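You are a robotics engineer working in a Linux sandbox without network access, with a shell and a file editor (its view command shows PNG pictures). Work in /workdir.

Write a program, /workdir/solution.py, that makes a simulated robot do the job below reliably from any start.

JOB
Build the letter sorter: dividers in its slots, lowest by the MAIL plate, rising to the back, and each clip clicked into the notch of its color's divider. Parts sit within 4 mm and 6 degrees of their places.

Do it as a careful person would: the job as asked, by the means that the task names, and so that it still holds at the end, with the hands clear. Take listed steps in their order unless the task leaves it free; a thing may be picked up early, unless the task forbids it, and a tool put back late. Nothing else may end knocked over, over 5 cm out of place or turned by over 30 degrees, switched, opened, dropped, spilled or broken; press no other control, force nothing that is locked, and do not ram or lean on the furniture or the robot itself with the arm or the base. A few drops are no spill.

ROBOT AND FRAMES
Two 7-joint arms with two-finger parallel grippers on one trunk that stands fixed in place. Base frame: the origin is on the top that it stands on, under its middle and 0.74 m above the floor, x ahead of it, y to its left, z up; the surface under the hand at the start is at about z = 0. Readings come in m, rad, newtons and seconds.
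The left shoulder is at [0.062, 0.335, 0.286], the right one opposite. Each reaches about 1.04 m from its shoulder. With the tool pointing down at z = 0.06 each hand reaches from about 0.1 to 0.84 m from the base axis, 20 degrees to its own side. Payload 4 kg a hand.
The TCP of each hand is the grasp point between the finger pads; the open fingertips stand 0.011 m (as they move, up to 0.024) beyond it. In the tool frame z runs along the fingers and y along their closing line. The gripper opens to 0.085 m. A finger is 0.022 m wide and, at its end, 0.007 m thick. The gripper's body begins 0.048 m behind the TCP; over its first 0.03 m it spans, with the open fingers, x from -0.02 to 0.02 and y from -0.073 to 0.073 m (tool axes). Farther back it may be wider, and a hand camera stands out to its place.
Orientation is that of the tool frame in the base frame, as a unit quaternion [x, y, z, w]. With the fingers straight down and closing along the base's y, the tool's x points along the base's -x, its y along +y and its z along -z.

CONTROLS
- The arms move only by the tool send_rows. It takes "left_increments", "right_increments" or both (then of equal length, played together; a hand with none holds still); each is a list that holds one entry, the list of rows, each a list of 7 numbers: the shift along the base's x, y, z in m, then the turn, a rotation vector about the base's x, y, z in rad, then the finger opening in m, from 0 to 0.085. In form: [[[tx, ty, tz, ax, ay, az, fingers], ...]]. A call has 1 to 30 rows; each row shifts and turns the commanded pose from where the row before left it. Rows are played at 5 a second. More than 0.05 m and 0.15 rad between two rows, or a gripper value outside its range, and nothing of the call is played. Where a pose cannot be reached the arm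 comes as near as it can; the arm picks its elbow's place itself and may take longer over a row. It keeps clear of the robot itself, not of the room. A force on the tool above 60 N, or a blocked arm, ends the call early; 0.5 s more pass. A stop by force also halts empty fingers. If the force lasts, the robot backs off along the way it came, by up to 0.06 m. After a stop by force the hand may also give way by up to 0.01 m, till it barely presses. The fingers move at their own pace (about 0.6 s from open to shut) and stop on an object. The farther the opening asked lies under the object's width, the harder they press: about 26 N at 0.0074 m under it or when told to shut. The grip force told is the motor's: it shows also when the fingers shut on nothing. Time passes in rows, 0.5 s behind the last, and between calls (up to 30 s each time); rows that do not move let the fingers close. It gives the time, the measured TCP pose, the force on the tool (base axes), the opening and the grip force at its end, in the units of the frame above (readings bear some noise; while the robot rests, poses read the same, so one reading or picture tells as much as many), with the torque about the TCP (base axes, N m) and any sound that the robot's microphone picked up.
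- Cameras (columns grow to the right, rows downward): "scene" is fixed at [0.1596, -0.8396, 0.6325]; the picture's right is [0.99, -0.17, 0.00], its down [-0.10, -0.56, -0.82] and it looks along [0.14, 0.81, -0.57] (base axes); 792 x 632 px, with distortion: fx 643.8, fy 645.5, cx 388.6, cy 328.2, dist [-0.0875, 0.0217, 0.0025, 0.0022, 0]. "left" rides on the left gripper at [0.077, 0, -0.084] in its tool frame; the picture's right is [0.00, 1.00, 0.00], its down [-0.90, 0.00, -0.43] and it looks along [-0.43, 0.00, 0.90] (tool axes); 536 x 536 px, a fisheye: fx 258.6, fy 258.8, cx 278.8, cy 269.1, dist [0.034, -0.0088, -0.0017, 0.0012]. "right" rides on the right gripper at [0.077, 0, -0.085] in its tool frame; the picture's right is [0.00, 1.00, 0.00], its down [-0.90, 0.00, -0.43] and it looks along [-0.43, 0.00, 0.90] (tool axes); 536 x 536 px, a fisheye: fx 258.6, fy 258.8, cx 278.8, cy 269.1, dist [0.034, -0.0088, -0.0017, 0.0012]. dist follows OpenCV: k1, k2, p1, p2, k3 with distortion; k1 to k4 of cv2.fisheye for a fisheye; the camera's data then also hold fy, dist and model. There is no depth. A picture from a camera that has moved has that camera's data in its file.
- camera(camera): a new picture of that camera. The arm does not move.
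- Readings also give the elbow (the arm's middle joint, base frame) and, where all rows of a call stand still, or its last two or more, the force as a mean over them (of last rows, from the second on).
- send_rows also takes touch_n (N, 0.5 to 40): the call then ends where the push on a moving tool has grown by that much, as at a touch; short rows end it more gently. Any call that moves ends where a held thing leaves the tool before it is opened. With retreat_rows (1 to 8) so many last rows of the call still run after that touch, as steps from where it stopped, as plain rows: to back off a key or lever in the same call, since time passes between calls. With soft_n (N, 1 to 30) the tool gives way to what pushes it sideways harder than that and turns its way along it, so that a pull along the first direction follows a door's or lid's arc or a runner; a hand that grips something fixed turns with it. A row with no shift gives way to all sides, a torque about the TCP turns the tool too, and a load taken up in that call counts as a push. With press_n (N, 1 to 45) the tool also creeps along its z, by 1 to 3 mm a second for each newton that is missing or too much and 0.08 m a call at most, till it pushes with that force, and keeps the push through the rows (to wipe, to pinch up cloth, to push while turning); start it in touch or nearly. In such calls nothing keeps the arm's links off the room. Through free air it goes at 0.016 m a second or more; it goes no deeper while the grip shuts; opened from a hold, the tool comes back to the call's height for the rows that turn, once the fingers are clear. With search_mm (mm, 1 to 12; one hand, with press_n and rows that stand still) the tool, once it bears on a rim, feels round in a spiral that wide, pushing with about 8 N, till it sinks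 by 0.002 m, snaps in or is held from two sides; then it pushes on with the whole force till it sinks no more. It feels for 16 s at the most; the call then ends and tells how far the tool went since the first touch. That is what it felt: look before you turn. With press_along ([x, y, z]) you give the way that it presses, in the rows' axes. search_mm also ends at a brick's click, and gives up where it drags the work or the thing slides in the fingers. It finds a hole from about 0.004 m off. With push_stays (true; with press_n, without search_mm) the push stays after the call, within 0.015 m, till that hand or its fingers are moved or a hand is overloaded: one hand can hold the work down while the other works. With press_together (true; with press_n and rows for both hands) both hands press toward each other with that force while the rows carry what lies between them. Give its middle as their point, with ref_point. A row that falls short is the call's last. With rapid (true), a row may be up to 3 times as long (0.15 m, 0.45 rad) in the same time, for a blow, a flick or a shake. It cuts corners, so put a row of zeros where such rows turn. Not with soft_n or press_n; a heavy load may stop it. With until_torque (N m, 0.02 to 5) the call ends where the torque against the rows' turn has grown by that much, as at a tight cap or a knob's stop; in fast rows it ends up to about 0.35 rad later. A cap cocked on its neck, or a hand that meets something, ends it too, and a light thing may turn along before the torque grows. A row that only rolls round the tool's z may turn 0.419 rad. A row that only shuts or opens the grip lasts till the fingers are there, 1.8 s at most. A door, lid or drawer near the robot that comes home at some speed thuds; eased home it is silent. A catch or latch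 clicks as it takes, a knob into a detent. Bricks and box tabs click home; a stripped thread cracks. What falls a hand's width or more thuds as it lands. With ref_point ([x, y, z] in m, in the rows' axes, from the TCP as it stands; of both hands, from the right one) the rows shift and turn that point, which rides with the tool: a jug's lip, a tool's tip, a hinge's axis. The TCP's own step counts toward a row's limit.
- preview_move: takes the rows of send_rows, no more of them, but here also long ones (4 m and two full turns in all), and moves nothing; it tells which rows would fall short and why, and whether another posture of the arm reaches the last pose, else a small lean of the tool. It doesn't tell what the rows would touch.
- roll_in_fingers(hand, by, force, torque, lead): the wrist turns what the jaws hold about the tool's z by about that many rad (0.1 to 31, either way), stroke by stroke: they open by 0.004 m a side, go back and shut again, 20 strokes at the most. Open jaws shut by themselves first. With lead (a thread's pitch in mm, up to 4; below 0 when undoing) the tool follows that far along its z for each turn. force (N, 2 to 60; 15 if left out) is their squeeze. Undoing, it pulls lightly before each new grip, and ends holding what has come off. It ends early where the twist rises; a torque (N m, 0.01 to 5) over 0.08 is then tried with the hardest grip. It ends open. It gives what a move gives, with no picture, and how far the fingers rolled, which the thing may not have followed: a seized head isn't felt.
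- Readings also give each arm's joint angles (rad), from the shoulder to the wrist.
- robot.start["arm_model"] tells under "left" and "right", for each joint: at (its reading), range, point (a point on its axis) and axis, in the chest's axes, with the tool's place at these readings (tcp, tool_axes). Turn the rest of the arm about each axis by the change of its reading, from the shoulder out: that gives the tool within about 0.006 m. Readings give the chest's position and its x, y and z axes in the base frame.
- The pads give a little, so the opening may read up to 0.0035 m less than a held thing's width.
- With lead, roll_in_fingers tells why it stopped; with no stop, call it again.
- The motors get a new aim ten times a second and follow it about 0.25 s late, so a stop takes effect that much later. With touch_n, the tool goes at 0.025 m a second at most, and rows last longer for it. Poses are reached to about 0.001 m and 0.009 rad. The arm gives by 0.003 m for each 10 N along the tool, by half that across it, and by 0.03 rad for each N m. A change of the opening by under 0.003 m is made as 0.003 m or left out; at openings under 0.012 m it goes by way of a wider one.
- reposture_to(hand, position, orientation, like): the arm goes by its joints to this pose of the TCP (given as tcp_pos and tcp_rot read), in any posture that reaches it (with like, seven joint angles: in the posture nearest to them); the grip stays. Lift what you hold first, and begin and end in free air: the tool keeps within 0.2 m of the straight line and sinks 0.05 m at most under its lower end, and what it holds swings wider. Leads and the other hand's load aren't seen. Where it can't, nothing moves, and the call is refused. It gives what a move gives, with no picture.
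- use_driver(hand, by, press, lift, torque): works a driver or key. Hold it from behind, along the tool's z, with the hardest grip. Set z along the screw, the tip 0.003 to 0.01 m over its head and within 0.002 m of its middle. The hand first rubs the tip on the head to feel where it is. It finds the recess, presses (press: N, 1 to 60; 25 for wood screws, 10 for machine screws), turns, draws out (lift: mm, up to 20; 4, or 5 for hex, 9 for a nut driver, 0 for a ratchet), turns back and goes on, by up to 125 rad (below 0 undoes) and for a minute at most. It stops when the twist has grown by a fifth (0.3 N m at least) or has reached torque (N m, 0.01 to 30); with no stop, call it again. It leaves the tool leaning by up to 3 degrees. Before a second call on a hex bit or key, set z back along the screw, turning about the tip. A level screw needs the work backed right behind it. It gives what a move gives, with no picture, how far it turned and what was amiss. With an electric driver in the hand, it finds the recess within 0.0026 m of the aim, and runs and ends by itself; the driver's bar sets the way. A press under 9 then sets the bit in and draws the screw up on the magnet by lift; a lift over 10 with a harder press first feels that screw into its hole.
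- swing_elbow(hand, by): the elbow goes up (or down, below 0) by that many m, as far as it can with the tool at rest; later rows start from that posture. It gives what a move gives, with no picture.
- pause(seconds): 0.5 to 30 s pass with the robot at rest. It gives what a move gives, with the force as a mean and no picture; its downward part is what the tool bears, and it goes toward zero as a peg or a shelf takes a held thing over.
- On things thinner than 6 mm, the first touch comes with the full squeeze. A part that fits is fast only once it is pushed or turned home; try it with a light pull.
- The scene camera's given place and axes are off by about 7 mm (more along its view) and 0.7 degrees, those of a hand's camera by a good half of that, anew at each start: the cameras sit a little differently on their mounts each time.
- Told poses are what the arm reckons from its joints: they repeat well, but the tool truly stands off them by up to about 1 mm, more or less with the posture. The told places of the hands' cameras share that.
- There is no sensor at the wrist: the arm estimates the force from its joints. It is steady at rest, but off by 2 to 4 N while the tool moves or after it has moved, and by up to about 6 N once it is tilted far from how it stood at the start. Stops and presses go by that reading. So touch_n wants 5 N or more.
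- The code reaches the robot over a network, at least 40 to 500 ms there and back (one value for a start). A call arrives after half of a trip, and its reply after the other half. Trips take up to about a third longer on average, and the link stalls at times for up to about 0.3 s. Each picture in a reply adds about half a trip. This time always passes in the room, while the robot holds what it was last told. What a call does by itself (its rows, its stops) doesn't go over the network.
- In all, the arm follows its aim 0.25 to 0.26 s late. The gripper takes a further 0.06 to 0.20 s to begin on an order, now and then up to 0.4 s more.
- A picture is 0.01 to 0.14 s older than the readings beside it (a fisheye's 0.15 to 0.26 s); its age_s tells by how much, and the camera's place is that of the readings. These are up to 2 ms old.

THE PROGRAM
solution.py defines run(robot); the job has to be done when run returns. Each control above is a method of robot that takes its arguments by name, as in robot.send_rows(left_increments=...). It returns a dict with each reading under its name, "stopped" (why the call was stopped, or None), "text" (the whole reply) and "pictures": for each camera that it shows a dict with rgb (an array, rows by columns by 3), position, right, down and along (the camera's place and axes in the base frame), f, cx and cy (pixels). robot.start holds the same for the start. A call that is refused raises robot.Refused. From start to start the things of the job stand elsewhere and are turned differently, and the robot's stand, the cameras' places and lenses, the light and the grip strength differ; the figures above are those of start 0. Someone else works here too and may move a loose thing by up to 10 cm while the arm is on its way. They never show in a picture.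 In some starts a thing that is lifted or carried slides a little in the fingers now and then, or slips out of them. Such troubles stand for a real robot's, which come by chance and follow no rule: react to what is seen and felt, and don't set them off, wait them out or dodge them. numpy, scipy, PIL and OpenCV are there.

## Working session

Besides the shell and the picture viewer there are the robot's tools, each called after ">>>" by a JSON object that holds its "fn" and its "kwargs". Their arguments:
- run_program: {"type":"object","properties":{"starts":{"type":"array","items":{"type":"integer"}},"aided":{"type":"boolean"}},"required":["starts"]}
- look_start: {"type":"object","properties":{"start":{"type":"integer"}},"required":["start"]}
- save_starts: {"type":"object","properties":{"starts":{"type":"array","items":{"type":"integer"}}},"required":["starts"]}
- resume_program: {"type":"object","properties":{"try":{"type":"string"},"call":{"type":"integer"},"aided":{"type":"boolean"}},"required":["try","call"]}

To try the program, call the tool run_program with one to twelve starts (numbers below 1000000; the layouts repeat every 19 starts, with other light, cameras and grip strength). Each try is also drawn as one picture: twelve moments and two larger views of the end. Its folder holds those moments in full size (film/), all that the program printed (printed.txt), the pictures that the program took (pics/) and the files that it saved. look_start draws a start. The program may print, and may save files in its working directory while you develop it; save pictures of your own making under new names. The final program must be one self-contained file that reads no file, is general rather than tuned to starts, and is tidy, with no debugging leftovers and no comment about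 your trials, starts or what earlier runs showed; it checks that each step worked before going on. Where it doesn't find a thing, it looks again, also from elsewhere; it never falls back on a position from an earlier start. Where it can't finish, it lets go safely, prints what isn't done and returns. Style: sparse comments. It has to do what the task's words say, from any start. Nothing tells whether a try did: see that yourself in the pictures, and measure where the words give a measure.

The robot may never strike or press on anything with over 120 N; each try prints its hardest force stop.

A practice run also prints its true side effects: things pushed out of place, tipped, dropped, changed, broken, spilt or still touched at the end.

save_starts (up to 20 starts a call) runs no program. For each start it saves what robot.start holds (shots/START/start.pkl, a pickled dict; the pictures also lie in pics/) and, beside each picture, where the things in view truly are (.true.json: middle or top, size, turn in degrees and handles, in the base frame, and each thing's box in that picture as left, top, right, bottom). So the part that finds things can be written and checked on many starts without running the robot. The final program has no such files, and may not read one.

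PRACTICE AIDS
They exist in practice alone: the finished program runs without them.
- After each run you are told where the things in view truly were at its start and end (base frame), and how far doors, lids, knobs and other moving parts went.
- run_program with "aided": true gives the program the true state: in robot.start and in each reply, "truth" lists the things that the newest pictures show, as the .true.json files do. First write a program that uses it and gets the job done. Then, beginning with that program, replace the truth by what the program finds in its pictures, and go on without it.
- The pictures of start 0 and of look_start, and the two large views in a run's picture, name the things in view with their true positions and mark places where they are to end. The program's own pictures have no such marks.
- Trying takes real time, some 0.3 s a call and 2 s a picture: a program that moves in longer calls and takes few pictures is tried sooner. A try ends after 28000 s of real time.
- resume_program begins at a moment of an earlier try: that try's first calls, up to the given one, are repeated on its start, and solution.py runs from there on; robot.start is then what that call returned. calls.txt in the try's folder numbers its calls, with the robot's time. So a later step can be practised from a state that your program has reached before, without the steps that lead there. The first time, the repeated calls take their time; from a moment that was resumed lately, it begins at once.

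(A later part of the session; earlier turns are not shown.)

```bash
cd /workdir && wc -l src/*.py && cat dev/build.sh && cat src/1_core.py src/2_view.py src/3_parts.py
```

```text
  209 src/1_core.py
  121 src/2_view.py
  240 src/3_parts.py
  287 src/4_find.py
  361 src/5_hand.py
  178 src/6_grasps.py
  386 src/7_job.py
 1782 total
#!/bin/bash
cd /workdir
if [ "$1" = final ]; then cat src/*.py > solution.py; else cat src/*.py dev/tail.py > solution.py; fi
shift
for a in "$@"; do if [ -f "$a" ]; then cat "$a" >> solution.py; else echo "$a" >> solution.py; fi; done
python -c "import runpy; runpy.run_path('solution.py')" && wc -l solution.py
"""Builds the letter sorter: dividers into the base by height, then each clip onto its divider."""
import functools
import itertools
from collections import namedtuple

import cv2
import numpy as np
from scipy import ndimage
from scipy.sparse.csgraph import dijkstra
from scipy.spatial.transform import Rotation

X, Y, Z = np.eye(3)
CORNERS = np.array(list(itertools.product((-0.5, 0.5), repeat=3)))
DOWN = np.diag([-1.0, 1.0, -1.0, 1.0])
COLORS = ("red", "yellow", "green", "blue")
# Hue range in degrees, and the saturation from which a pixel counts fully.
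PAINTS = {"red": (-36, 6, 0.7), "yellow": (-96, -75, 0.7), "green": (-165, -98, 0.4), "blue": (75, 150, 0.35),
          "wood": (-76, -58, 0.35), "brown": (-49, -12, 0.2), "brass": (-95, -62, 0.4)}

BASE_SIZE = np.array([0.190, 0.122, 0.024])
SLOT_PLACES = (-0.042, -0.014, 0.014, 0.042)
SLOT_SIZE = (0.1215, 0.0055)
DIVIDER_HEIGHTS = (0.065, 0.081, 0.097, 0.113)
DIVIDER_LENGTH, DIVIDER_THICKNESS = 0.170, 0.004
FOOT_HEIGHT = 0.007
TONGUE_LENGTH, TONGUE_HEIGHT = 0.120, 0.015
NOTCH_LENGTH, NOTCH_DEPTH = 0.041, 0.006
STRIPE_SIZE, STRIPE_PLACE, STRIPE_DROP = (0.047, 0.011), 0.0505, 0.0095
CLIP_SIZE = np.array([0.040, 0.014, 0.025])
CHANNEL_WIDTH, CHANNEL_DEPTH = 0.005, 0.012

OPEN = 0.085
FINGER_WIDTH = 0.022
SPARE, LET_GO, SQUEEZE = 0.014, 0.006, 0.012
STANDOFF = 0.045
CARRY_HEIGHT, SAFE_HEIGHT = 0.04, 0.155
# Shares of a part's outline that a picture has to bear out.
TRACE, FOUND, LIKELY, SURE = 0.2, 0.35, 0.5, 0.68
EDGE_NOISE = 1.5
FOCUS = 0.145


class Trouble(Exception):
    """A step did not work out; the caller may look again and retry."""


# ---------------------------------------------------------------- geometry

def frame(rotation=np.eye(3), position=(0, 0, 0)):
    pose = np.eye(4)
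    pose[:3, :3], pose[:3, 3] = rotation, position
    return pose


def shift(*vector):
    return frame(position=np.ravel(vector))


def turn(axis, degrees):
    return frame(Rotation.from_rotvec(np.radians(degrees) * np.asarray(axis, float)).as_matrix())


def twist(six):
    return frame(Rotation.from_rotvec(six[3:]).as_matrix(), six[:3])


def carry(pose, points):
    return np.asarray(points) @ pose[:3, :3].T + pose[:3, 3]


def placed(pose, balls):
    return np.c_[carry(pose, balls[:, :3]), balls[:, 3]]


def squared(pose):
    return frame(Rotation.from_matrix(pose[:3, :3]).as_matrix(), pose[:3, 3])


def unit(vectors):
    return vectors / (np.linalg.norm(vectors, axis=-1, keepdims=True) + 1e-12)


def heading(pose):
    return np.degrees(np.arctan2(pose[1, 0], pose[0, 0]))


def level(pose, height):
    return shift(*pose[:2, 3], height) @ turn(Z, heading(pose))


def rotation_between(a, b):
    return Rotation.from_matrix(b[:3, :3] @ a[:3, :3].T).as_rotvec()


def distance(a, b):
    return np.linalg.norm(a[:3, 3] - b[:3, 3])


inverse = np.linalg.inv


def box_gaps(boxes, points):
    """Signed distance from each point to the nearest box; a box is (pose, size)."""
    gaps = np.full(points.shape[:-1], np.inf)
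    for pose, size in boxes:
        over = np.abs((points - pose[:3, 3]) @ pose[:3, :3]) - np.asarray(size) / 2
        gaps = np.minimum(gaps, np.linalg.norm(np.maximum(over, 0), axis=-1) + np.minimum(over.max(-1), 0))
    return gaps


def ball_gaps(centers, radii, others):
    """Smallest gap between each set of balls (sets x balls x 3) and fixed balls (rows of x, y, z, r)."""
    squares = (centers ** 2).sum(-1)[..., None] - 2 * centers @ others[:, :3].T + (others[:, :3] ** 2).sum(-1)
    return (np.sqrt(np.maximum(squares, 0)) - others[:, 3] - radii[:, None]).min((-1, -2))


# ---------------------------------------------------------------- the robot's shape

def fingertip(opening):
    """How far the fingertips stand beyond the TCP."""
    return np.sqrt(0.0575 ** 2 - (opening / 2 - 0.0055) ** 2) - 0.033


def gripper_balls(opening):
    """Balls (x, y, z, r in the tool frame) that cover the gripper."""
    tip, half = fingertip(opening), opening / 2
    swing = 0.68 - 0.8 * opening / OPEN
    inner, outer = np.array([half + 0.0077, tip - 0.0445]), np.array([half + 0.0257, tip - 0.051])
    crank = np.array([0.0306 + 0.0317 * np.cos(swing), 0.0317 * np.sin(swing) - 0.0835])
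    finger = [(x, half + 0.0035, tip - 0.0035 - 0.0065 * k, 0.0036) for x in (-0.008, 0, 0.008) for k in range(6)]
    finger += [(0, half + 0.007, tip - back, 0.007) for back in (0.014, 0.024, 0.034)]
    for a, b, width, count in ((inner, outer, 0.008, 3), (outer, crank, 0.007, 5), (inner, (0.013, -0.078), 0.012, 5)):
        finger += [(x, *point, 0.0075) for point in np.linspace(a, b, count) for x in (-width, width)]
    finger += [(0, 0.018, -0.078, 0.021), (-0.044, 0.009, -0.106, 0.021), (-0.044, 0.009, -0.124, 0.021),
               (0.057, 0.03, -0.152, 0.02)]
    middle = [(0, 0, -0.108, 0.04), (0.057, 0, -0.152, 0.02), (0.084, 0, -0.098, 0.02)]
    middle += [(0, 0, -back, 0.043) for back in (0.14, 0.18, 0.22)]
    return np.vstack([finger, np.array(finger) * (1, -1, 1, 1), middle])


HULL = np.array([(0, side * y, z, radius) for side in (-1, 1)
                 for y, z, radius in ((0.02, 0.005, 0.022), (0.04, -0.035, 0.03), (0.04, -0.07, 0.032))]
                + [(0, 0, -0.108, 0.045), (0, 0, -0.14, 0.045), (-0.044, 0, -0.115, 0.035), (0.084, 0, -0.098, 0.022),
                   (0.057, 0.02, -0.152, 0.03), (0.057, -0.02, -0.152, 0.03)])
TRUNK = np.array([(0, 0, z, 0.035) for z in np.arange(0.1, 1.2, 0.04)]
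                 + [(x, 0, 0.05, 0.055) for x in (-0.04, 0, 0.03)])
SIDE_ROOM = 0.62
PARKING = {"right": (0.4, -0.6, 0.44), "left": (0.42, 0.45, 0.38)}


class Arm:
    """Kinematics of one arm."""

    LINKS = ((0, 1, 4, 0.052), (1, 3, 10, 0.058), (3, 5, 8, 0.05), (5, 6, 5, 0.044))

    def __init__(self, model, chest):
        self.at = np.array(model["at"])
        self.low, self.high = np.array(model["range"]).T
        self.points = np.array(model["point"]) + chest
        self.axes = unit(np.array(model["axis"]))
        self.tool = frame(Rotation.from_matrix(np.array(model["tool_axes"]).T).as_matrix(),
                          np.array(model["tcp"]) + chest)
        self.pedestal = np.array([(*self.points[0, :2], z, 0.05) for z in np.arange(0.02, 0.3, 0.03)])
        self.radii = np.concatenate([[radius] * count for _, _, count, radius in self.LINKS])

    def forward(self, q):
        """Joint points, joint axes and tool poses for rows of joint angles."""
        q = np.atleast_2d(q)
        moved = np.tile(np.eye(4), (len(q), 1, 1))
        points, axes = [], []
        for point, axis, angle in zip(self.points, self.axes, (q - self.at).T):
            points.append(moved[:, :3, :3] @ point + moved[:, :3, 3])
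            axes.append(moved[:, :3, :3] @ axis)
            moved[:, :3, :3] = moved[:, :3, :3] @ Rotation.from_rotvec(angle[:, None] * axis).as_matrix()
            moved[:, :3, 3] = points[-1] - moved[:, :3, :3] @ point
        return np.stack(points, 1), np.stack(axes, 1), moved @ self.tool

    def solve(self, poses, q, steps=22):
        """Joint angles near q that reach the poses, and which of them do."""
        q = np.array(q, float)
        for _ in range(steps):
            points, axes, tools = self.forward(q)
            turns = Rotation.from_matrix(poses[:, :3, :3] @ tools[:, :3, :3].transpose(0, 2, 1)).as_rotvec()
            error = np.hstack([poses[:, :3, 3] - tools[:, :3, 3], 0.3 * turns])
            jacobian = np.concatenate([np.cross(axes, tools[:, None, :3, 3] - points), 0.3 * axes], 2)
            normal = jacobian.transpose(0, 2, 1) @ jacobian + 1e-4 * np.eye(6)
            step = (jacobian @ np.linalg.solve(normal, error[..., None]))[..., 0]
            q += step / np.maximum(1, 2 * np.abs(step).max(1, keepdims=True))
            q[:, ::2] = (q[:, ::2] + np.pi) % (2 * np.pi) - np.pi
            q[:, 1::2] = np.clip(q[:, 1::2], self.low[1::2], self.high[1::2])
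        return q, np.linalg.norm(error, axis=1) < 5e-4

    def seeds(self, poses):
        """Elbow-up guesses with the elbow swung by several amounts: poses x swings x 7."""
        wrist = poses[:, :3, 3] - 0.31 * poses[:, :3, 2] - self.points[1]
        bearing = np.arctan2(wrist[:, 1], wrist[:, 0]) * np.sign(self.axes[0, 2])
        return np.array([[(angle + 0.6 * swing, 0.5, swing, 1.6, -0.5 * swing, 1.1, 0)
                          for swing in (-1.2, -0.6, 0, 0.6, 1.2)] for angle in bearing])

    def link_centers(self, points):
        return np.concatenate([np.linspace(points[:, a], points[:, b], count, axis=1)
                               for a, b, count, _ in self.LINKS], 1)

    def strain(self, q):
        """A cost for postures near a joint's end, near a singularity or with the elbow far out."""
        slack = np.minimum(q - self.low, self.high - q)
        cost = (np.clip(1 - slack / 0.3, 0, None) ** 2).sum(1) + 0.15 * np.abs(q[:, 2])
        cost += np.clip(1 - np.abs(q[:, 5]) / 0.4, 0, None) + np.clip(1 - q[:, 3] / 0.6, 0, None)
        return np.where((slack.min(1) > 0.05) & (q[:, 3] > 0.25), cost, np.inf)


# ---------------------------------------------------------------- pictures

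def camera_pose(picture):
    axes = np.column_stack([picture["right"], picture["down"], picture["along"]])
    return frame(Rotation.from_matrix(axes).as_matrix(), picture["position"])


def behind_balls(eye, points, balls):
    rays = points - eye
    centers = balls[:, :3] - eye
    along = unit(rays) @ centers.T
    aside = (centers ** 2).sum(1) - along ** 2
    nearer = along < np.linalg.norm(rays, axis=1, keepdims=True)
    return ((aside < (balls[:, 3] + 0.001) ** 2) & (along > 0.02) & nearer).any(1)


def first_hits(eye, points, boxes):
    """The box that each ray from the eye through a point meets first, or -1."""
    poses, halves = np.array([pose for pose, _ in boxes]), np.array([size for _, size in boxes])[:, None] / 2
    start = (eye - poses[:, None, :3, 3]) @ poses[:, :3, :3]
    rays = (points - eye) @ poses[:, :3, :3] + 1e-12
    near, far = (-halves - start) / rays, (halves - start) / rays
    enter, leave = np.minimum(near, far).max(2), np.maximum(near, far).min(2)
    enter[(enter > leave) | (enter < 0)] = np.inf
    return np.where(np.isfinite(enter.min(0)), enter.argmin(0), -1)


def likeness(rgb, paint):
    """How much each pixel looks like the paint; for a slot, how dark it is."""
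    if paint == "slot":
        return -np.log(rgb.mean(-1) + 0.03)
    lowest, highest, saturation = PAINTS[paint]
    red, green, blue = np.moveaxis(np.log(rgb + 0.03), -1, 0)
    hue = np.degrees(np.arctan2(blue - green, red - green))
    within = np.clip(np.minimum(hue - lowest, highest - hue) / 4 + 0.5, 0, 1)
    return within * np.clip(2 * np.hypot(red - green, blue - green) / saturation - 1, 0, 1)


class View:
    """A picture of a hand's fisheye camera, balanced so that the desk is white."""

    def __init__(self, picture, hand):
        self.hand = hand
        self.told = camera_pose(picture)
        self.offset = np.eye(4)
        self.focal = np.array([picture["f"], picture["fy"]])
        self.center = np.array([picture["cx"], picture["cy"]])
        self.distortion = np.r_[picture["dist"][::-1], 1.0]
        self.rgb = picture["rgb"].astype(np.float32)
        white = self.white()
        self.glare = (np.median(self.rgb, axis=2) > min(1.15 * white.mean(), 250)).astype(np.float32)
        self.rgb /= white
        self.opening = hand.width
        self.robot = np.vstack([TRUNK, hand.arm_balls()[:-9], hand.other.arm_balls(),
                                placed(hand.other.pose, gripper_balls(hand.other.width))])
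        self.cover, self.maps = None, {}

    def white(self):
        pixels = self.rgb[::4, ::4].reshape(-1, 3)
        pale = pixels[pixels.min(1) > 0.72 * pixels.max(1)]
        bright = pale[pale.sum(1) > 0.7 * np.percentile(pale.sum(1), 90)]
        return np.median(bright, 0)

    @property
    def pose(self):
        return self.told @ self.offset @ self.hand.correction

    @property
    def tool(self):
        return self.told @ self.offset @ inverse(self.hand.mount)

    @property
    def eye(self):
        return self.pose[:3, 3]

    def nudge(self, motion):
        self.offset = self.offset @ motion

    def project(self, points):
        pose = self.pose
        local = (points - pose[:3, 3]) @ pose[:3, :3]
        radius = np.hypot(local[..., 0], local[..., 1]) + 1e-12
        angle = np.arctan2(radius, local[..., 2])
        scale = angle * np.polyval(self.distortion, angle ** 2) / radius
        return local[..., :2] * scale[..., None] * self.focal + self.center

    def sample(self, pixels, image=None):
        pixels = pixels.astype(np.float32)
        return cv2.remap(self.rgb if image is None else image, pixels[..., 0], pixels[..., 1], cv2.INTER_LINEAR)

    def likeness(self, paint):
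        if paint not in self.maps:
            self.maps[paint] = likeness(self.rgb, paint).astype(np.float32)
        return self.maps[paint]

    def in_picture(self, pixels):
        inside = (pixels > 4).all(-1) & (pixels < np.array(self.rgb.shape[1::-1]) - 5).all(-1)
        return inside & (np.linalg.norm((pixels - self.center) / self.focal, axis=-1) < 1.08)

    def sees(self, points):
        own = carry(inverse(self.tool), np.vstack([self.eye, points]))
        hidden = behind_balls(own[0], own[1:], gripper_balls(self.opening)) | behind_balls(self.eye, points, self.robot)
        return self.in_picture(self.project(points)) & ~hidden

    def open_pixels(self):
        """1 where the picture shows the room rather than the robot."""
        if self.cover is None:
            rows, columns = np.indices(self.rgb.shape[:2])
            self.cover = self.in_picture(np.dstack([columns, rows])).astype(np.float32)
            balls = np.vstack([placed(self.tool, gripper_balls(self.opening)), self.robot])
            ranges = np.linalg.norm(balls[:, :3] - self.eye, axis=1)
            ahead = (balls[:, :3] - self.eye) @ self.pose[:3, 2] > 0.25 * ranges
            circle = np.exp(1j * np.linspace(0, 2 * np.pi, 12, endpoint=False))
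            for ball in balls[ahead & (ranges > 1.8 * balls[:, 3])]:
                a = unit(np.cross(ball[:3] - self.eye, self.pose[:3, 0]))
                b = unit(np.cross(ball[:3] - self.eye, a))
                rim = ball[:3] + (ball[3] + 0.003) * (np.outer(circle.real, a) + np.outer(circle.imag, b))
                cv2.fillConvexPoly(self.cover, self.project(rim).astype(np.int32), 0)
        return self.cover


# ---------------------------------------------------------------- the parts

class Part:
    """A rigid thing made of painted blocks (center, size, paint)."""

    def __init__(self, name, pose, blocks, spacing):
        self.name, self.pose, self.blocks = name, pose, blocks
        self.carried = []
        rows = []
        for index, (center, size, _) in enumerate(blocks):
            for axis, a, b in itertools.product(range(3), (-0.5, 0.5), (-0.5, 0.5)):
                count = int(size[axis] / spacing)
                for share in (np.arange(count) + 0.5) / max(count, 1) - 0.5:
                    rows.append((*(center + np.roll((share, a, b), axis) * size), axis, index))
        rows = np.array(rows)
        self.edges = rows[self.is_sharp(rows[:, :3])]
        corners = np.array([center + sign * np.array(size) / 2 for center, size, _ in blocks for sign in (-1, 1)])
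        self.middle, self.size = (corners.max(0) + corners.min(0)) / 2, np.ptp(corners, axis=0)

    def is_sharp(self, points):
        return np.ones(len(points), bool)

    def shown_edges(self):
        return self.edges

    def family(self):
        return [self] + [member for part in self.carried for member in part.family()]

    def put(self, pose):
        """Move to a pose, along with all that it carries."""
        moved = pose @ inverse(self.pose)
        for member in self.family():
            member.pose = squared(moved @ member.pose)

    def nudge(self, motion):
        self.put(self.pose @ motion)

    def seats(self, carrier):
        """The two poses, half a turn apart, in which it sits on its carrier."""
        return np.array([carrier.pose @ self.place() @ turn(Z, spin) for spin in (0, 180)])

    def seat(self, carrier):
        return max(self.seats(carrier), key=lambda pose: pose[:3, 0] @ self.pose[:3, 0])

    def is_home(self, carrier):
        """Whether it is in its seat, but for a last push."""
        off = inverse(self.seat(carrier)) @ self.pose
        return np.abs(off[:3, 3] / (0.003, 0.002, 0.006)).max() < 1 and off[:3, :3].diagonal().min() > 0.995

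    @property
    def up(self):
        """Which of its axes points upward the most."""
        axis = np.abs(self.pose[2, :3]).argmax()
        return np.eye(3)[axis] * np.sign(self.pose[2, axis])

    def play(self):
        """How far it may be off its pose, as it rests on a level surface or else leans on something."""
        if self.pose[2, :3] @ self.up < 0.995:
            return leeway(3, 3)
        return leeway(10 - 9 * np.abs(self.up), 0.3 + 10 * np.abs(self.up))

    def box(self):
        return self.pose @ shift(self.middle), self.size

    def corners(self):
        return carry(self.pose, self.middle + self.size * CORNERS)

    def balls(self, hold):
        """Balls in the tool frame that stand for the part while it is held."""
        radius = self.size.min() / 2
        spans = [np.linspace(radius - side / 2, side / 2 - radius, int(side / 0.02) + 2) for side in self.size]
        centers = np.unique(list(itertools.product(*spans)), axis=0) + self.middle
        return np.c_[carry(hold, centers), np.full(len(centers), radius)]


class Base(Part):
    """The origin is under its middle, x runs along the slots, and the MAIL plate faces -y."""

    def __init__(self, pose):
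        top = BASE_SIZE[2]
        slots = [((0, y, top), (*SLOT_SIZE, 2e-5), "slot") for y in SLOT_PLACES]
        super().__init__("base", pose, [((0, 0, top / 2), BASE_SIZE, "brown"), *slots], 0.0027)

    def shown_edges(self):
        return self.edges[~np.isin(self.edges[:, 4], [1 + DIVIDER_HEIGHTS.index(d.height) for d in self.carried])]


class Divider(Part):
    """The origin is in the middle of its top line, x runs along it and z points up."""

    MARK = np.array([STRIPE_PLACE, 0, -STRIPE_DROP])

    def __init__(self, color, height, pose):
        self.color, self.height = color, height
        ear, board = (DIVIDER_LENGTH - NOTCH_LENGTH) / 2, height - TONGUE_HEIGHT - NOTCH_DEPTH
        blocks = [((0, 0, -NOTCH_DEPTH - board / 2), (DIVIDER_LENGTH, DIVIDER_THICKNESS, board), "wood"),
                  ((0, 0, TONGUE_HEIGHT / 2 - height), (TONGUE_LENGTH, DIVIDER_THICKNESS, TONGUE_HEIGHT), "wood")]
        for side in (-1, 1):
            blocks.append(((side * (NOTCH_LENGTH + ear) / 2, 0, -NOTCH_DEPTH / 2),
                           (ear, DIVIDER_THICKNESS, NOTCH_DEPTH), "wood"))
            blocks.append(((side * STRIPE_PLACE, 0, -STRIPE_DROP),
                           (STRIPE_SIZE[0], DIVIDER_THICKNESS + 2e-5, STRIPE_SIZE[1]), color))
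        super().__init__(f"{color} divider", pose, blocks, 0.003)

    def is_sharp(self, points):
        return (DIVIDER_LENGTH / 2 - np.abs(points[:, 0]) > 0.008) | (points[:, 2] < -0.008)

    def play(self):
        return leeway((2, 8, 0.5), (0.2, 0.2, 4)) if self.pose[2, 2] > 0.999 else leeway(8, 4)

    def place(self):
        """Where it belongs, in the base's frame."""
        return shift(0, SLOT_PLACES[DIVIDER_HEIGHTS.index(self.height)], BASE_SIZE[2] - TONGUE_HEIGHT + self.height)


class Clip(Part):
    """The origin is in its middle, x runs along the channel and z points to the closed side."""

    MARK = np.zeros(3)

    def __init__(self, color, pose):
        self.color = color
        length, width, height = CLIP_SIZE
        wall = (width - CHANNEL_WIDTH) / 2
        blocks = [((0, 0, CHANNEL_DEPTH / 2), (length, width, height - CHANNEL_DEPTH), color)]
        blocks += [((0, side * (width - wall) / 2, (CHANNEL_DEPTH - height) / 2), (length, wall, CHANNEL_DEPTH), color)
                   for side in (-1, 1)]
        super().__init__(f"{color} clip", pose, blocks, 0.0015)

    def place(self):
        """Where it belongs, in its divider's frame."""
        return shift(0, 0, CLIP_SIZE[2] / 2 - NOTCH_DEPTH - CHANNEL_DEPTH)


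# ---------------------------------------------------------------- fitting parts to pictures

class Outline:
    """The points of a part's painted edges that a view should show."""

    def __init__(self, view, part, scene, paints):
        self.view, self.part = view, part
        scene = [part] + [other for other in scene if other is not part]
        boxes = [(item.pose @ shift(center), size) for item in scene for center, size, _ in item.blocks]
        painted = np.array([paint for item in scene for *_, paint in item.blocks] + ["room"])
        edges = part.shown_edges()
        edges = edges[np.isin(painted[edges[:, 4].astype(int)], paints or painted)]
        self.local, self.axis, self.block = edges[:, :3], edges[:, 3].astype(int), edges[:, 4].astype(int)
        points, _, normals = self.geometry()
        normals *= np.linalg.norm(points - view.eye, axis=1, keepdims=True) / view.focal.mean()
        within, inner, outer, beyond = (first_hits(view.eye, points + pixels * normals, boxes)
                                        for pixels in (-1.5, -0.1, 0.1, 2.5))
        keep = (inner == self.block) & (painted[outer] != painted[self.block])
        keep &= (painted[within] == painted[inner]) & (painted[beyond] == painted[outer])
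        keep &= (painted[self.block] != "wood") | ~np.isin(outer, np.flatnonzero(painted[:len(part.blocks)] != "wood"))
        keep[keep] = view.sees(points[keep])
        self.local, self.axis, self.block = self.local[keep], self.axis[keep], self.block[keep]
        self.paints = painted[self.block]

    def geometry(self):
        """The points, their edges' directions, and the outward directions across the line of sight."""
        pose = self.part.pose
        points, along = carry(pose, self.local), pose[:3, :3].T[self.axis]
        centers = carry(pose, [center for center, *_ in self.part.blocks])[self.block]
        normals = unit(np.cross(points - self.view.eye, along))
        return points, along, normals * np.sign((normals * (points - centers)).sum(1, keepdims=True))

    def measure(self, reach):
        """Search across each edge for the paint's border, up to `reach` pixels away."""
        self.points, along, self.normals = self.geometry()
        rays = self.points - self.view.eye
        self.pixel = np.linalg.norm(rays, axis=1) / self.view.focal.mean()
        steps = np.arange(-reach - 2, reach + 2.1, 0.5)
        line = self.points[:, None] + (self.pixel[:, None] * steps)[..., None] * self.normals[:, None]
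        beside = (self.pixel[:, None] * np.cross(self.normals, unit(rays)))[:, None]
        rgb = np.mean([self.view.sample(self.view.project(line + k * beside)) for k in (-0.8, 0, 0.8)], 0)
        like = np.zeros(rgb.shape[:2])
        for paint in set(self.paints):
            like[self.paints == paint] = likeness(rgb[self.paints == paint], paint)
        border = np.clip(like[:, :-8] - like[:, 8:], 0, 1)
        slope = np.linalg.norm(rgb[:, 2:] - rgb[:, :-2], axis=2)
        best = (border * slope[:, 3:-3] * np.exp(-0.5 * (steps[4:-4] / reach) ** 2)).argmax(1)
        rows = np.arange(len(best))
        before, peak, after = (slope[rows, best + k] for k in (2, 3, 4))
        self.miss = steps[best + 4] + np.clip(0.25 * (after - before) / np.maximum(2 * peak - before - after, 1e-6),
                                              -0.5, 0.5)
        self.found = border[rows, best] > 0.25
        washed_out = self.view.sample(self.view.project(line[:, int(2 * reach), None]), self.view.glare)[:, 0] > 0.5
        self.length = np.linalg.norm(np.cross(along, unit(rays)), axis=1) * (self.found | ~washed_out)
        self.strength = self.found * self.length * border[rows, best] * np.where(self.paints == "brown", 0.3, 1)

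    def jacobian(self, owner):
        if isinstance(owner, Part) and self.part in owner.family():
            pose, sign = owner.pose, 1
        elif owner is self.view:
            pose, sign = self.view.pose, -1
        elif owner is self.view.hand:
            pose, sign = self.view.tool @ shift(0, 0, FOCUS), -1
        else:
            return np.zeros((len(self.points), 6))
        normals = self.normals @ pose[:3, :3]
        return sign * np.hstack([normals, np.cross(carry(inverse(pose), self.points), normals)]) / self.pixel[:, None]


def leeway(millimeters, degrees):
    return np.r_[np.ones(3) * millimeters / 1000, np.ones(3) * np.radians(degrees)] + 1e-6


def fit(views, parts, scene, free, reach=10, paints=None):
    """Move the owners in `free` (parts, views or hands, each within its leeway) till the parts match the views.

    Returns for each part the share of its outline that was found in place."""
    weights = 1 / np.concatenate(list(free.values())) ** 2
    moved = np.zeros(len(weights))
    for stage, reach in enumerate((reach, reach, reach / 2, reach / 2, 3, 2, 2)):
        if stage in (0, 2, 5):
            outlines = [Outline(view, part, scene, paints) for view in views for part in parts
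                        if view.in_picture(view.project(part.corners())).any()]
            outlines = [outline for outline in outlines if len(outline.local)]
        if not outlines:
            break
        for outline in outlines:
            outline.measure(np.ceil(reach))
        miss = np.concatenate([outline.miss for outline in outlines])
        strength = np.concatenate([outline.strength for outline in outlines])
        jacobian = np.block([[outline.jacobian(owner) for owner in free] for outline in outlines])
        step = np.zeros(len(weights))
        for scale in (reach, reach / 2, reach / 4, reach / 4):
            weighted = jacobian.T * strength / (1 + ((miss - jacobian @ step) / scale) ** 2) ** 2 / EDGE_NOISE ** 2
            step = np.linalg.solve(weighted @ jacobian + np.diag(weights), weighted @ miss - weights * moved)
        moved += step
        for owner, six in zip(free, step.reshape(-1, 6)):
            owner.nudge(twist(six))
    shares = []
    for part in parts:
        own = [outline for outline in outlines if outline.part is part]
        in_place = sum(outline.length @ (outline.found & (np.abs(outline.miss) < 1.5)) for outline in own)
        shares.append(in_place / (sum(outline.length.sum() for outline in own) + 8))
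    return shares
```

```bash
cd /workdir && cat src/4_find.py
```

```text
# ---------------------------------------------------------------- finding things on the desk

class Grid:
    """Cells over the part of the desk that the hands reach."""

    LOW, HIGH = np.array([-0.04, -0.68]), np.array([0.64, 0.62])

    def __init__(self, step):
        self.step = step
        self.xy = np.dstack(np.meshgrid(*(np.arange(a, b, step) for a, b in zip(self.LOW, self.HIGH)), indexing="ij"))

    def layers(self, views, images, height):
        """What each view's image holds for the cells at that height, and whether the view shows them."""
        points = np.dstack([self.xy, np.full(self.xy.shape[:2], height)])
        pixels = [view.project(points) for view in views]
        values = [view.sample(at, image) for view, at, image in zip(views, pixels, images)]
        return np.array(values), np.array([view.sample(at, view.open_pixels()) > 0.99 for view, at in zip(views, pixels)])

    def index(self, xy):
        index = np.rint((xy - self.LOW) / self.step).astype(int).clip(0, np.array(self.xy.shape[:2]) - 1)
        return index[..., 0], index[..., 1]


def rectangle_kernel(local, length, width, step):
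    """Weights that reward a filled rectangle with an empty rim."""
    outside = (np.abs(local) - (length / 2, width / 2)).max(2)
    inside, around = np.clip(0.5 - outside / step, 0, 1), np.abs(outside - 0.006) < 0.003
    return (inside / inside.sum() - around / around.sum()).astype(np.float32)


def matches(views, paints, height, marks, count):
    """Level poses at which all rectangles (x of the middle, length, width) match the paints, best first."""
    grid = Grid(0.002)
    values, shown = grid.layers(views, [sum(map(view.likeness, paints)) for view in views], height)
    evidence = ((values * shown).sum(0) / (shown.sum(0) + 0.5)).astype(np.float32)
    radius = max(abs(x) + np.hypot(length, width) / 2 for x, length, width in marks) + 0.01
    span = np.arange(-int(radius / grid.step), int(radius / grid.step) + 1) * grid.step
    offsets = np.dstack(np.meshgrid(span, span, indexing="ij"))
    yaws, scores = np.arange(0, 180, np.degrees(0.005 / radius)), []
    for yaw in yaws:
        kernels = [rectangle_kernel(offsets @ turn(Z, yaw)[:2, :2] - (x, 0), *size, grid.step) for x, *size in marks]
        scores.append(np.min([cv2.filter2D(evidence, -1, kernel) for kernel in kernels], 0))
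    best, angles = np.max(scores, 0), yaws[np.argmax(scores, 0)]
    peaks = map(tuple, np.argwhere((best == ndimage.maximum_filter(best, 21)) & (best > 0.06 / len(marks))))
    return [shift(*grid.xy[cell], height) @ turn(Z, angles[cell])
            for cell in sorted(peaks, key=lambda cell: -best[cell])[:count]]


def best_fitting(views, guesses, scene, room=None):
    """The guess that fits the views best, and the share of its outline that was found."""
    shares = [fit(views, [part], scene, {part: part.play() if room is None else room}, 6)[0] for part in guesses]
    return (guesses[np.argmax(shares)], max(shares)) if shares else (None, 0)


def find_sorter(views, base, front, least=0.25):
    """Move the base, with all that it carries, to where it fits best; `front` is the way its plate roughly faces."""
    paints = ["brown", "wood"] if base.carried else ["brown"]
    peaks = matches(views, paints, BASE_SIZE[2], [(0, *BASE_SIZE[:2])], 3)
    members, results = [base, *base.carried], []
    for divider in base.carried:
        divider.put(divider.seat(base))
    for pose in [base.pose] + [peak @ shift(0, aside, 0) for peak in peaks for aside in (0, -0.014, 0.014)]:
        base.put(level(pose, 0) @ turn(Z, 180 * (pose[:3, 1] @ front > 0)))
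        results.append((np.mean(fit(views, members, base.family(), {base: base.play()}, 8)), base.pose))
        if results[-1][0] > 0.58:
            break
    share, pose = max(results, key=lambda result: result[0])
    base.put(pose)
    if share < least:
        raise Trouble("the base is not to be seen")


def find_standing(views, color, height, scene):
    """The best match for a divider that stands upright in its holder, and its share."""
    stripes = [(side * STRIPE_PLACE, STRIPE_SIZE[0], 0.005) for side in (-1, 1)]
    guesses = [Divider(color, height, pose @ shift(0, 0, STRIPE_DROP))
               for pose in matches(views, [color], FOOT_HEIGHT + height - STRIPE_DROP, stripes, 2)]
    return best_fitting(views, guesses, scene, leeway((10, 10, 1), (0.3, 0.5, 5)))


def identify_dividers(views, scene):
    """The standing dividers, lowest first; each height is given to one color only."""
    options = {key: find_standing(views, *key, scene) for key in itertools.product(COLORS, DIVIDER_HEIGHTS)}
    dividers = max(([options[key] for key in zip(order, DIVIDER_HEIGHTS)] for order in itertools.permutations(COLORS)),
                   key=lambda row: sum(share ** 2 for _, share in row))
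    dividers = [divider for divider, _ in dividers if divider]
    shares = [fit(views, [divider], scene + dividers, {divider: divider.play()}, 4)[0] for divider in dividers]
    if len(dividers) < len(COLORS) or min(shares) < TRACE:
        raise Trouble("not all dividers are to be seen")
    return dividers


def find_divider(views, color, height, scene):
    """A divider that stands in its holder, or else wherever it has fallen."""
    standing, share = find_standing(views, color, height, scene)
    fallen = share < SURE and find_fallen(views, Divider(color, height, np.eye(4)), scene, max(share, LIKELY))
    return fallen or (standing if share > TRACE else None)


def find_clip(views, color, scene):
    """A clip that rests on the desk or on a low thing, or else wherever it has fallen."""
    length, width, height = CLIP_SIZE
    for floor in (0, 0.021):
        poses = [pose @ shift(0, 0, -width / 2) @ turn(X, 90)
                 for pose in matches(views, [color], floor + width, [(0, length, height)], 2)]
        poses += [pose @ shift(0, 0, -height / 2)
                  for pose in matches(views, [color], floor + height, [(0, length, width)], 2)]
        clip, share = best_fitting(views, [Clip(color, pose) for pose in poses], scene)
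        if share > SURE:
            break
    else:
        clip = find_fallen(views, Clip(color, np.eye(4)), scene, LIKELY)
    if clip and closed_side(views, clip, scene) < 0:
        clip.nudge(turn(X, 180))
    return clip


def without_parts(view, paint, scene):
    """The likeness to a paint, blanked where the known parts bear it."""
    image = view.likeness(paint).copy()
    for part in scene:
        for center, size, _ in (block for block in part.blocks if block[2] == paint):
            corners = carry(part.pose, center + CORNERS * np.add(size, 0.004))
            if view.in_picture(view.project(corners)).any():
                cv2.fillConvexPoly(image, cv2.convexHull(view.project(corners).astype(np.int32)), 0)
    return cv2.GaussianBlur(image, (0, 0), 1.5) * view.open_pixels()


def color_peaks(views, images, count):
    """The places in the room at which the views agree most on small patches in their images."""
    grid, heights = Grid(0.004), np.arange(0.004, 0.135, 0.006)
    patches = [image - cv2.morphologyEx(image, cv2.MORPH_OPEN, np.ones((31, 31))) for image in images]
    layers = (grid.layers(views, patches, height) for height in heights)
    score = ndimage.gaussian_filter([values.sum(0) / (shown.sum(0) + 2) for values, shown in layers], (0.6, 1.5, 1.5))
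    peaks = map(tuple, np.argwhere((score == ndimage.maximum_filter(score, 9)) & (score > 0.04)))
    return [np.r_[grid.xy[cell[1:]], heights[cell[0]]] for cell in sorted(peaks, key=lambda cell: -score[cell])[:count]]


def find_fallen(views, part, scene, least):
    """Look for a part in any pose: try many turns about each patch of its color, and fit the likeliest."""
    images = {paint: [without_parts(view, paint, scene) for view in views] for *_, paint in part.blocks}
    turns = Rotation.random(15000, random_state=0).as_matrix()
    results = [(0, part.pose)]
    for peak in color_peaks(views, images[part.color], 5):
        score = 0
        for center, size, paint in part.blocks:
            points = peak + (center + 0.85 * CORNERS * size - part.MARK) @ turns.transpose(0, 2, 1)
            seen = sum(view.sample(view.project(points), image) for view, image in zip(views, images[paint]))
            score += seen.mean(1) - 200 * np.clip(-0.006 - points[..., 2].min(1), 0, None)
        for _ in range(6):
            rotation = turns[score.argmax()]
            score[(np.abs(rotation.T @ turns).diagonal(0, 1, 2) > 0.93).all(1)] = -np.inf
            part.put(frame(rotation, peak - rotation @ part.MARK))
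            results.append((fit(views, [part], scene, {part: leeway(10, 20)}, 8)[0], part.pose))
        if max(share for share, _ in results) > SURE:
            break
    share, pose = max(results, key=lambda result: result[0])
    part.put(pose)
    return part if share > least else None


def face_colors(view, pose, normal, spans, scene=()):
    """The colors on a grid (xs, ys, zs) of a face, and how squarely the view shows it: 0 where it doesn't."""
    points = carry(pose, np.stack(np.meshgrid(*spans, indexing="ij"), -1).squeeze())
    flat = points.reshape(-1, 3)
    hidden = ~view.sees(flat) | np.array([first_hits(view.eye, flat, [part.box()]) >= 0 for part in scene]).any(0)
    facing = max(unit(view.eye - flat.mean(0)) @ pose[:3, :3] @ normal, 0)
    return view.sample(view.project(points)), facing * (hidden.mean() < 0.1)


def clip_marks(view, pose, scene):
    """How well the view shows a clip's channel, and the print beside its closed side, where the pose has them."""
    half, across, marks = CLIP_SIZE / 2, (-0.0048, 0, 0.0048), 0
    faces = [(-Z, np.linspace(-0.015, 0.015, 9), -half[2], 0.2)]
    faces += [(side * X, side * half[0], np.linspace(-0.01, -0.004, 4), 0) for side in (-1, 1)]
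    for normal, xs, zs, expected in faces:
        rgb, facing = face_colors(view, pose, normal, (xs, across, zs), scene)
        wall, channel, other_wall = np.log(rgb + 0.03).mean(int(normal[0] != 0))
        contrast = min(np.abs(channel - wall).max(), np.abs(channel - other_wall).max())
        marks += facing ** 2 * (min(contrast, 0.6) - expected)
    for side in (-1, 1):
        spans = np.linspace(-0.014, 0.014, 29), side * half[1], np.linspace(-0.008, 0.008, 16)
        rgb, facing = face_colors(view, pose, side * Y, spans, scene)
        busy = np.abs(np.diff(rgb.mean(2), axis=0)).mean(0) + 1e-3
        marks += facing ** 4 * busy[8:].sum() / busy.sum()
    return marks


def closed_side(views, clip, scene):
    """Above 0 where the views bear out which side of the clip is the closed one, below 0 where it is the other."""
    scene = [part for part in scene if part is not clip]
    return sum(clip_marks(view, clip.pose, scene) - clip_marks(view, clip.pose @ turn(X, 180), scene) for view in views)


def plate_vote(view, pose):
    """Above 0 where the view shows brass on the -y side of a base at that pose, below 0 where it shows none."""
    spans = np.linspace(-0.022, 0.022, 23), -BASE_SIZE[1] / 2, BASE_SIZE[2] / 2 + np.linspace(-0.005, 0.005, 5)
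    rgb, facing = face_colors(view, pose, -Y, spans)
    return likeness(rgb, "brass").mean() - 0.25 if facing > 0.15 else 0.0


class Clutter:
    """Everything on the desk that is not a part: how high it stands, and where the desk is bare."""

    def __init__(self, views, parts):
        self.grid = grid = Grid(0.005)
        images = [self.marked(view, parts) for view in views]
        values, shown = grid.layers(views, images, 0.01)
        shown &= values[..., 3] < 1.01
        seen, plain = shown.sum(0), ((values[..., 3] > 0.5) & shown).sum(0)
        flat = self.agreeing(values, shown) >= np.clip(seen // 2, 1, 2)
        tall = np.zeros(seen.shape)
        for height in np.arange(0.04, SAFE_HEIGHT, 0.0075):
            tall[self.solid(views, images, flat, height)] = height + 0.005
        for part in parts:
            tall[box_gaps([part.box()], np.dstack([grid.xy, np.full(seen.shape, part.box()[0][2, 3])])) < 0.02] = 0
        labels, _ = ndimage.label(tall, np.ones((3, 3)))
        tall[np.bincount(labels.ravel())[labels] < 10] = 0
        low = ndimage.binary_opening(plain < 0.25 * seen, np.ones((2, 2)))
        self.heights = np.maximum(0.025 * low, ndimage.grey_dilation(ndimage.grey_closing(tall, 5), 3))
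        levels = np.arange(0, 0.3, grid.step)
        empty = levels >= self.heights[..., None]
        self.field = grid.step * (ndimage.distance_transform_edt(empty) - ndimage.distance_transform_edt(~empty))
        gray = (values[..., :3].mean(-1) / [[[np.median(value[mask][:, :3])]] for value, mask in zip(values, shown)])
        edges = np.array([ndimage.gaussian_gradient_magnitude(layer, 0.7) > 0.02 for layer in gray])
        bare = (seen >= 2) & (plain > 0.5 * seen) & ((edges & shown).sum(0) < 0.6 * seen) & (self.heights == 0)
        self.bare = grid.step * ndimage.distance_transform_edt(bare)

    @staticmethod
    def marked(view, parts):
        """The picture with a fourth layer: 1 where it is as plain as the desk, 2 where it shows a part."""
        rgb = cv2.GaussianBlur(view.rgb, (0, 0), 1.2)
        plain = (rgb.min(2) > 0.4) & (rgb.min(2) > 0.68 * rgb.max(2))
        known = np.zeros(plain.shape, np.float32)
        for part in parts:
            if (unit(part.corners() - view.eye) @ view.pose[:3, 2]).min() > 0.1:
                cv2.fillConvexPoly(known, cv2.convexHull(view.project(part.corners()).astype(np.int32)), 2)
        plain = cv2.erode(plain.astype(np.float32), np.ones((5, 5)))
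        return np.dstack([rgb, np.maximum(plain, cv2.dilate(known, np.ones((9, 9))))])

    @staticmethod
    def agreeing(values, shown):
        """For each view and cell, how many other views show nearly the same color there."""
        logs = np.log(values[..., :3] + 0.05)
        count = np.zeros(shown.shape, int)
        for a, b in itertools.combinations(range(len(logs)), 2):
            both = np.nonzero(shown[a] & shown[b])
            apart = logs[a][both] - logs[b][both]
            brighter = apart.mean(1)
            same = (np.abs(brighter) < 0.4) & (np.abs(apart - brighter[:, None]).max(1) < 0.12)
            count[a][both] += same
            count[b][both] += same
        return count

    def solid(self, views, images, flat, height):
        """The cells at that height where the views agree on a color that nothing flat accounts for."""
        grid = self.grid
        values, shown = grid.layers(views, images, height)
        shown &= ~((values[..., 3] > 0.5) & shown).any(0)
        votes = 0
        for view, explained, agreed in zip(views, flat, self.agreeing(values, shown)):
            ground = view.eye[:2] + (grid.xy - view.eye[:2]) * (view.eye[2] - 0.01) / (view.eye[2] - height)
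            inside = ((ground > grid.LOW) & (ground < grid.HIGH)).all(2)
            votes += inside & ~explained[grid.index(ground)] & (agreed > 0)
        return (votes >= 2) & (votes > 0.5 * shown.sum(0))

    def gaps(self, points):
        index = np.moveaxis((points - (*self.grid.LOW, 0)) / self.grid.step, -1, 0)
        return ndimage.map_coordinates(self.field, index, order=1, mode="nearest") - self.grid.step / 2

    def spots(self, part, others, count):
        """Places with room to lay a part down, the handiest first; a clip wants bare desk."""
        points, boxes = np.dstack([self.grid.xy, np.full(self.bare.shape, 0.01)]), [other.box() for other in others]
        radius = np.linalg.norm(part.size) / 2 + 0.008
        room = np.minimum(self.bare if isinstance(part, Clip) else self.gaps(points), box_gaps(boxes, points)) - radius
        above = np.minimum(self.gaps(points + 0.08 * Z), box_gaps(boxes, points + 0.08 * Z))
        outward = np.clip(np.abs(points[..., 1]) - 0.35, 0, None)
        score = 3 * np.minimum(room, 0.027) + np.minimum(above, 0.12) - outward
        score -= 0.4 * np.linalg.norm(points - part.pose[:3, 3], axis=2)
        score[(room < 0) | (points[..., 0] < 0.16) | (outward > 0.15)] = -np.inf
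        spots = []
        while len(spots) < count and np.isfinite(score.max()):
            spots.append(self.grid.xy[np.unravel_index(score.argmax(), score.shape)])
            score[np.linalg.norm(self.grid.xy - spots[-1], axis=2) < 0.04] = -np.inf
        return spots
```

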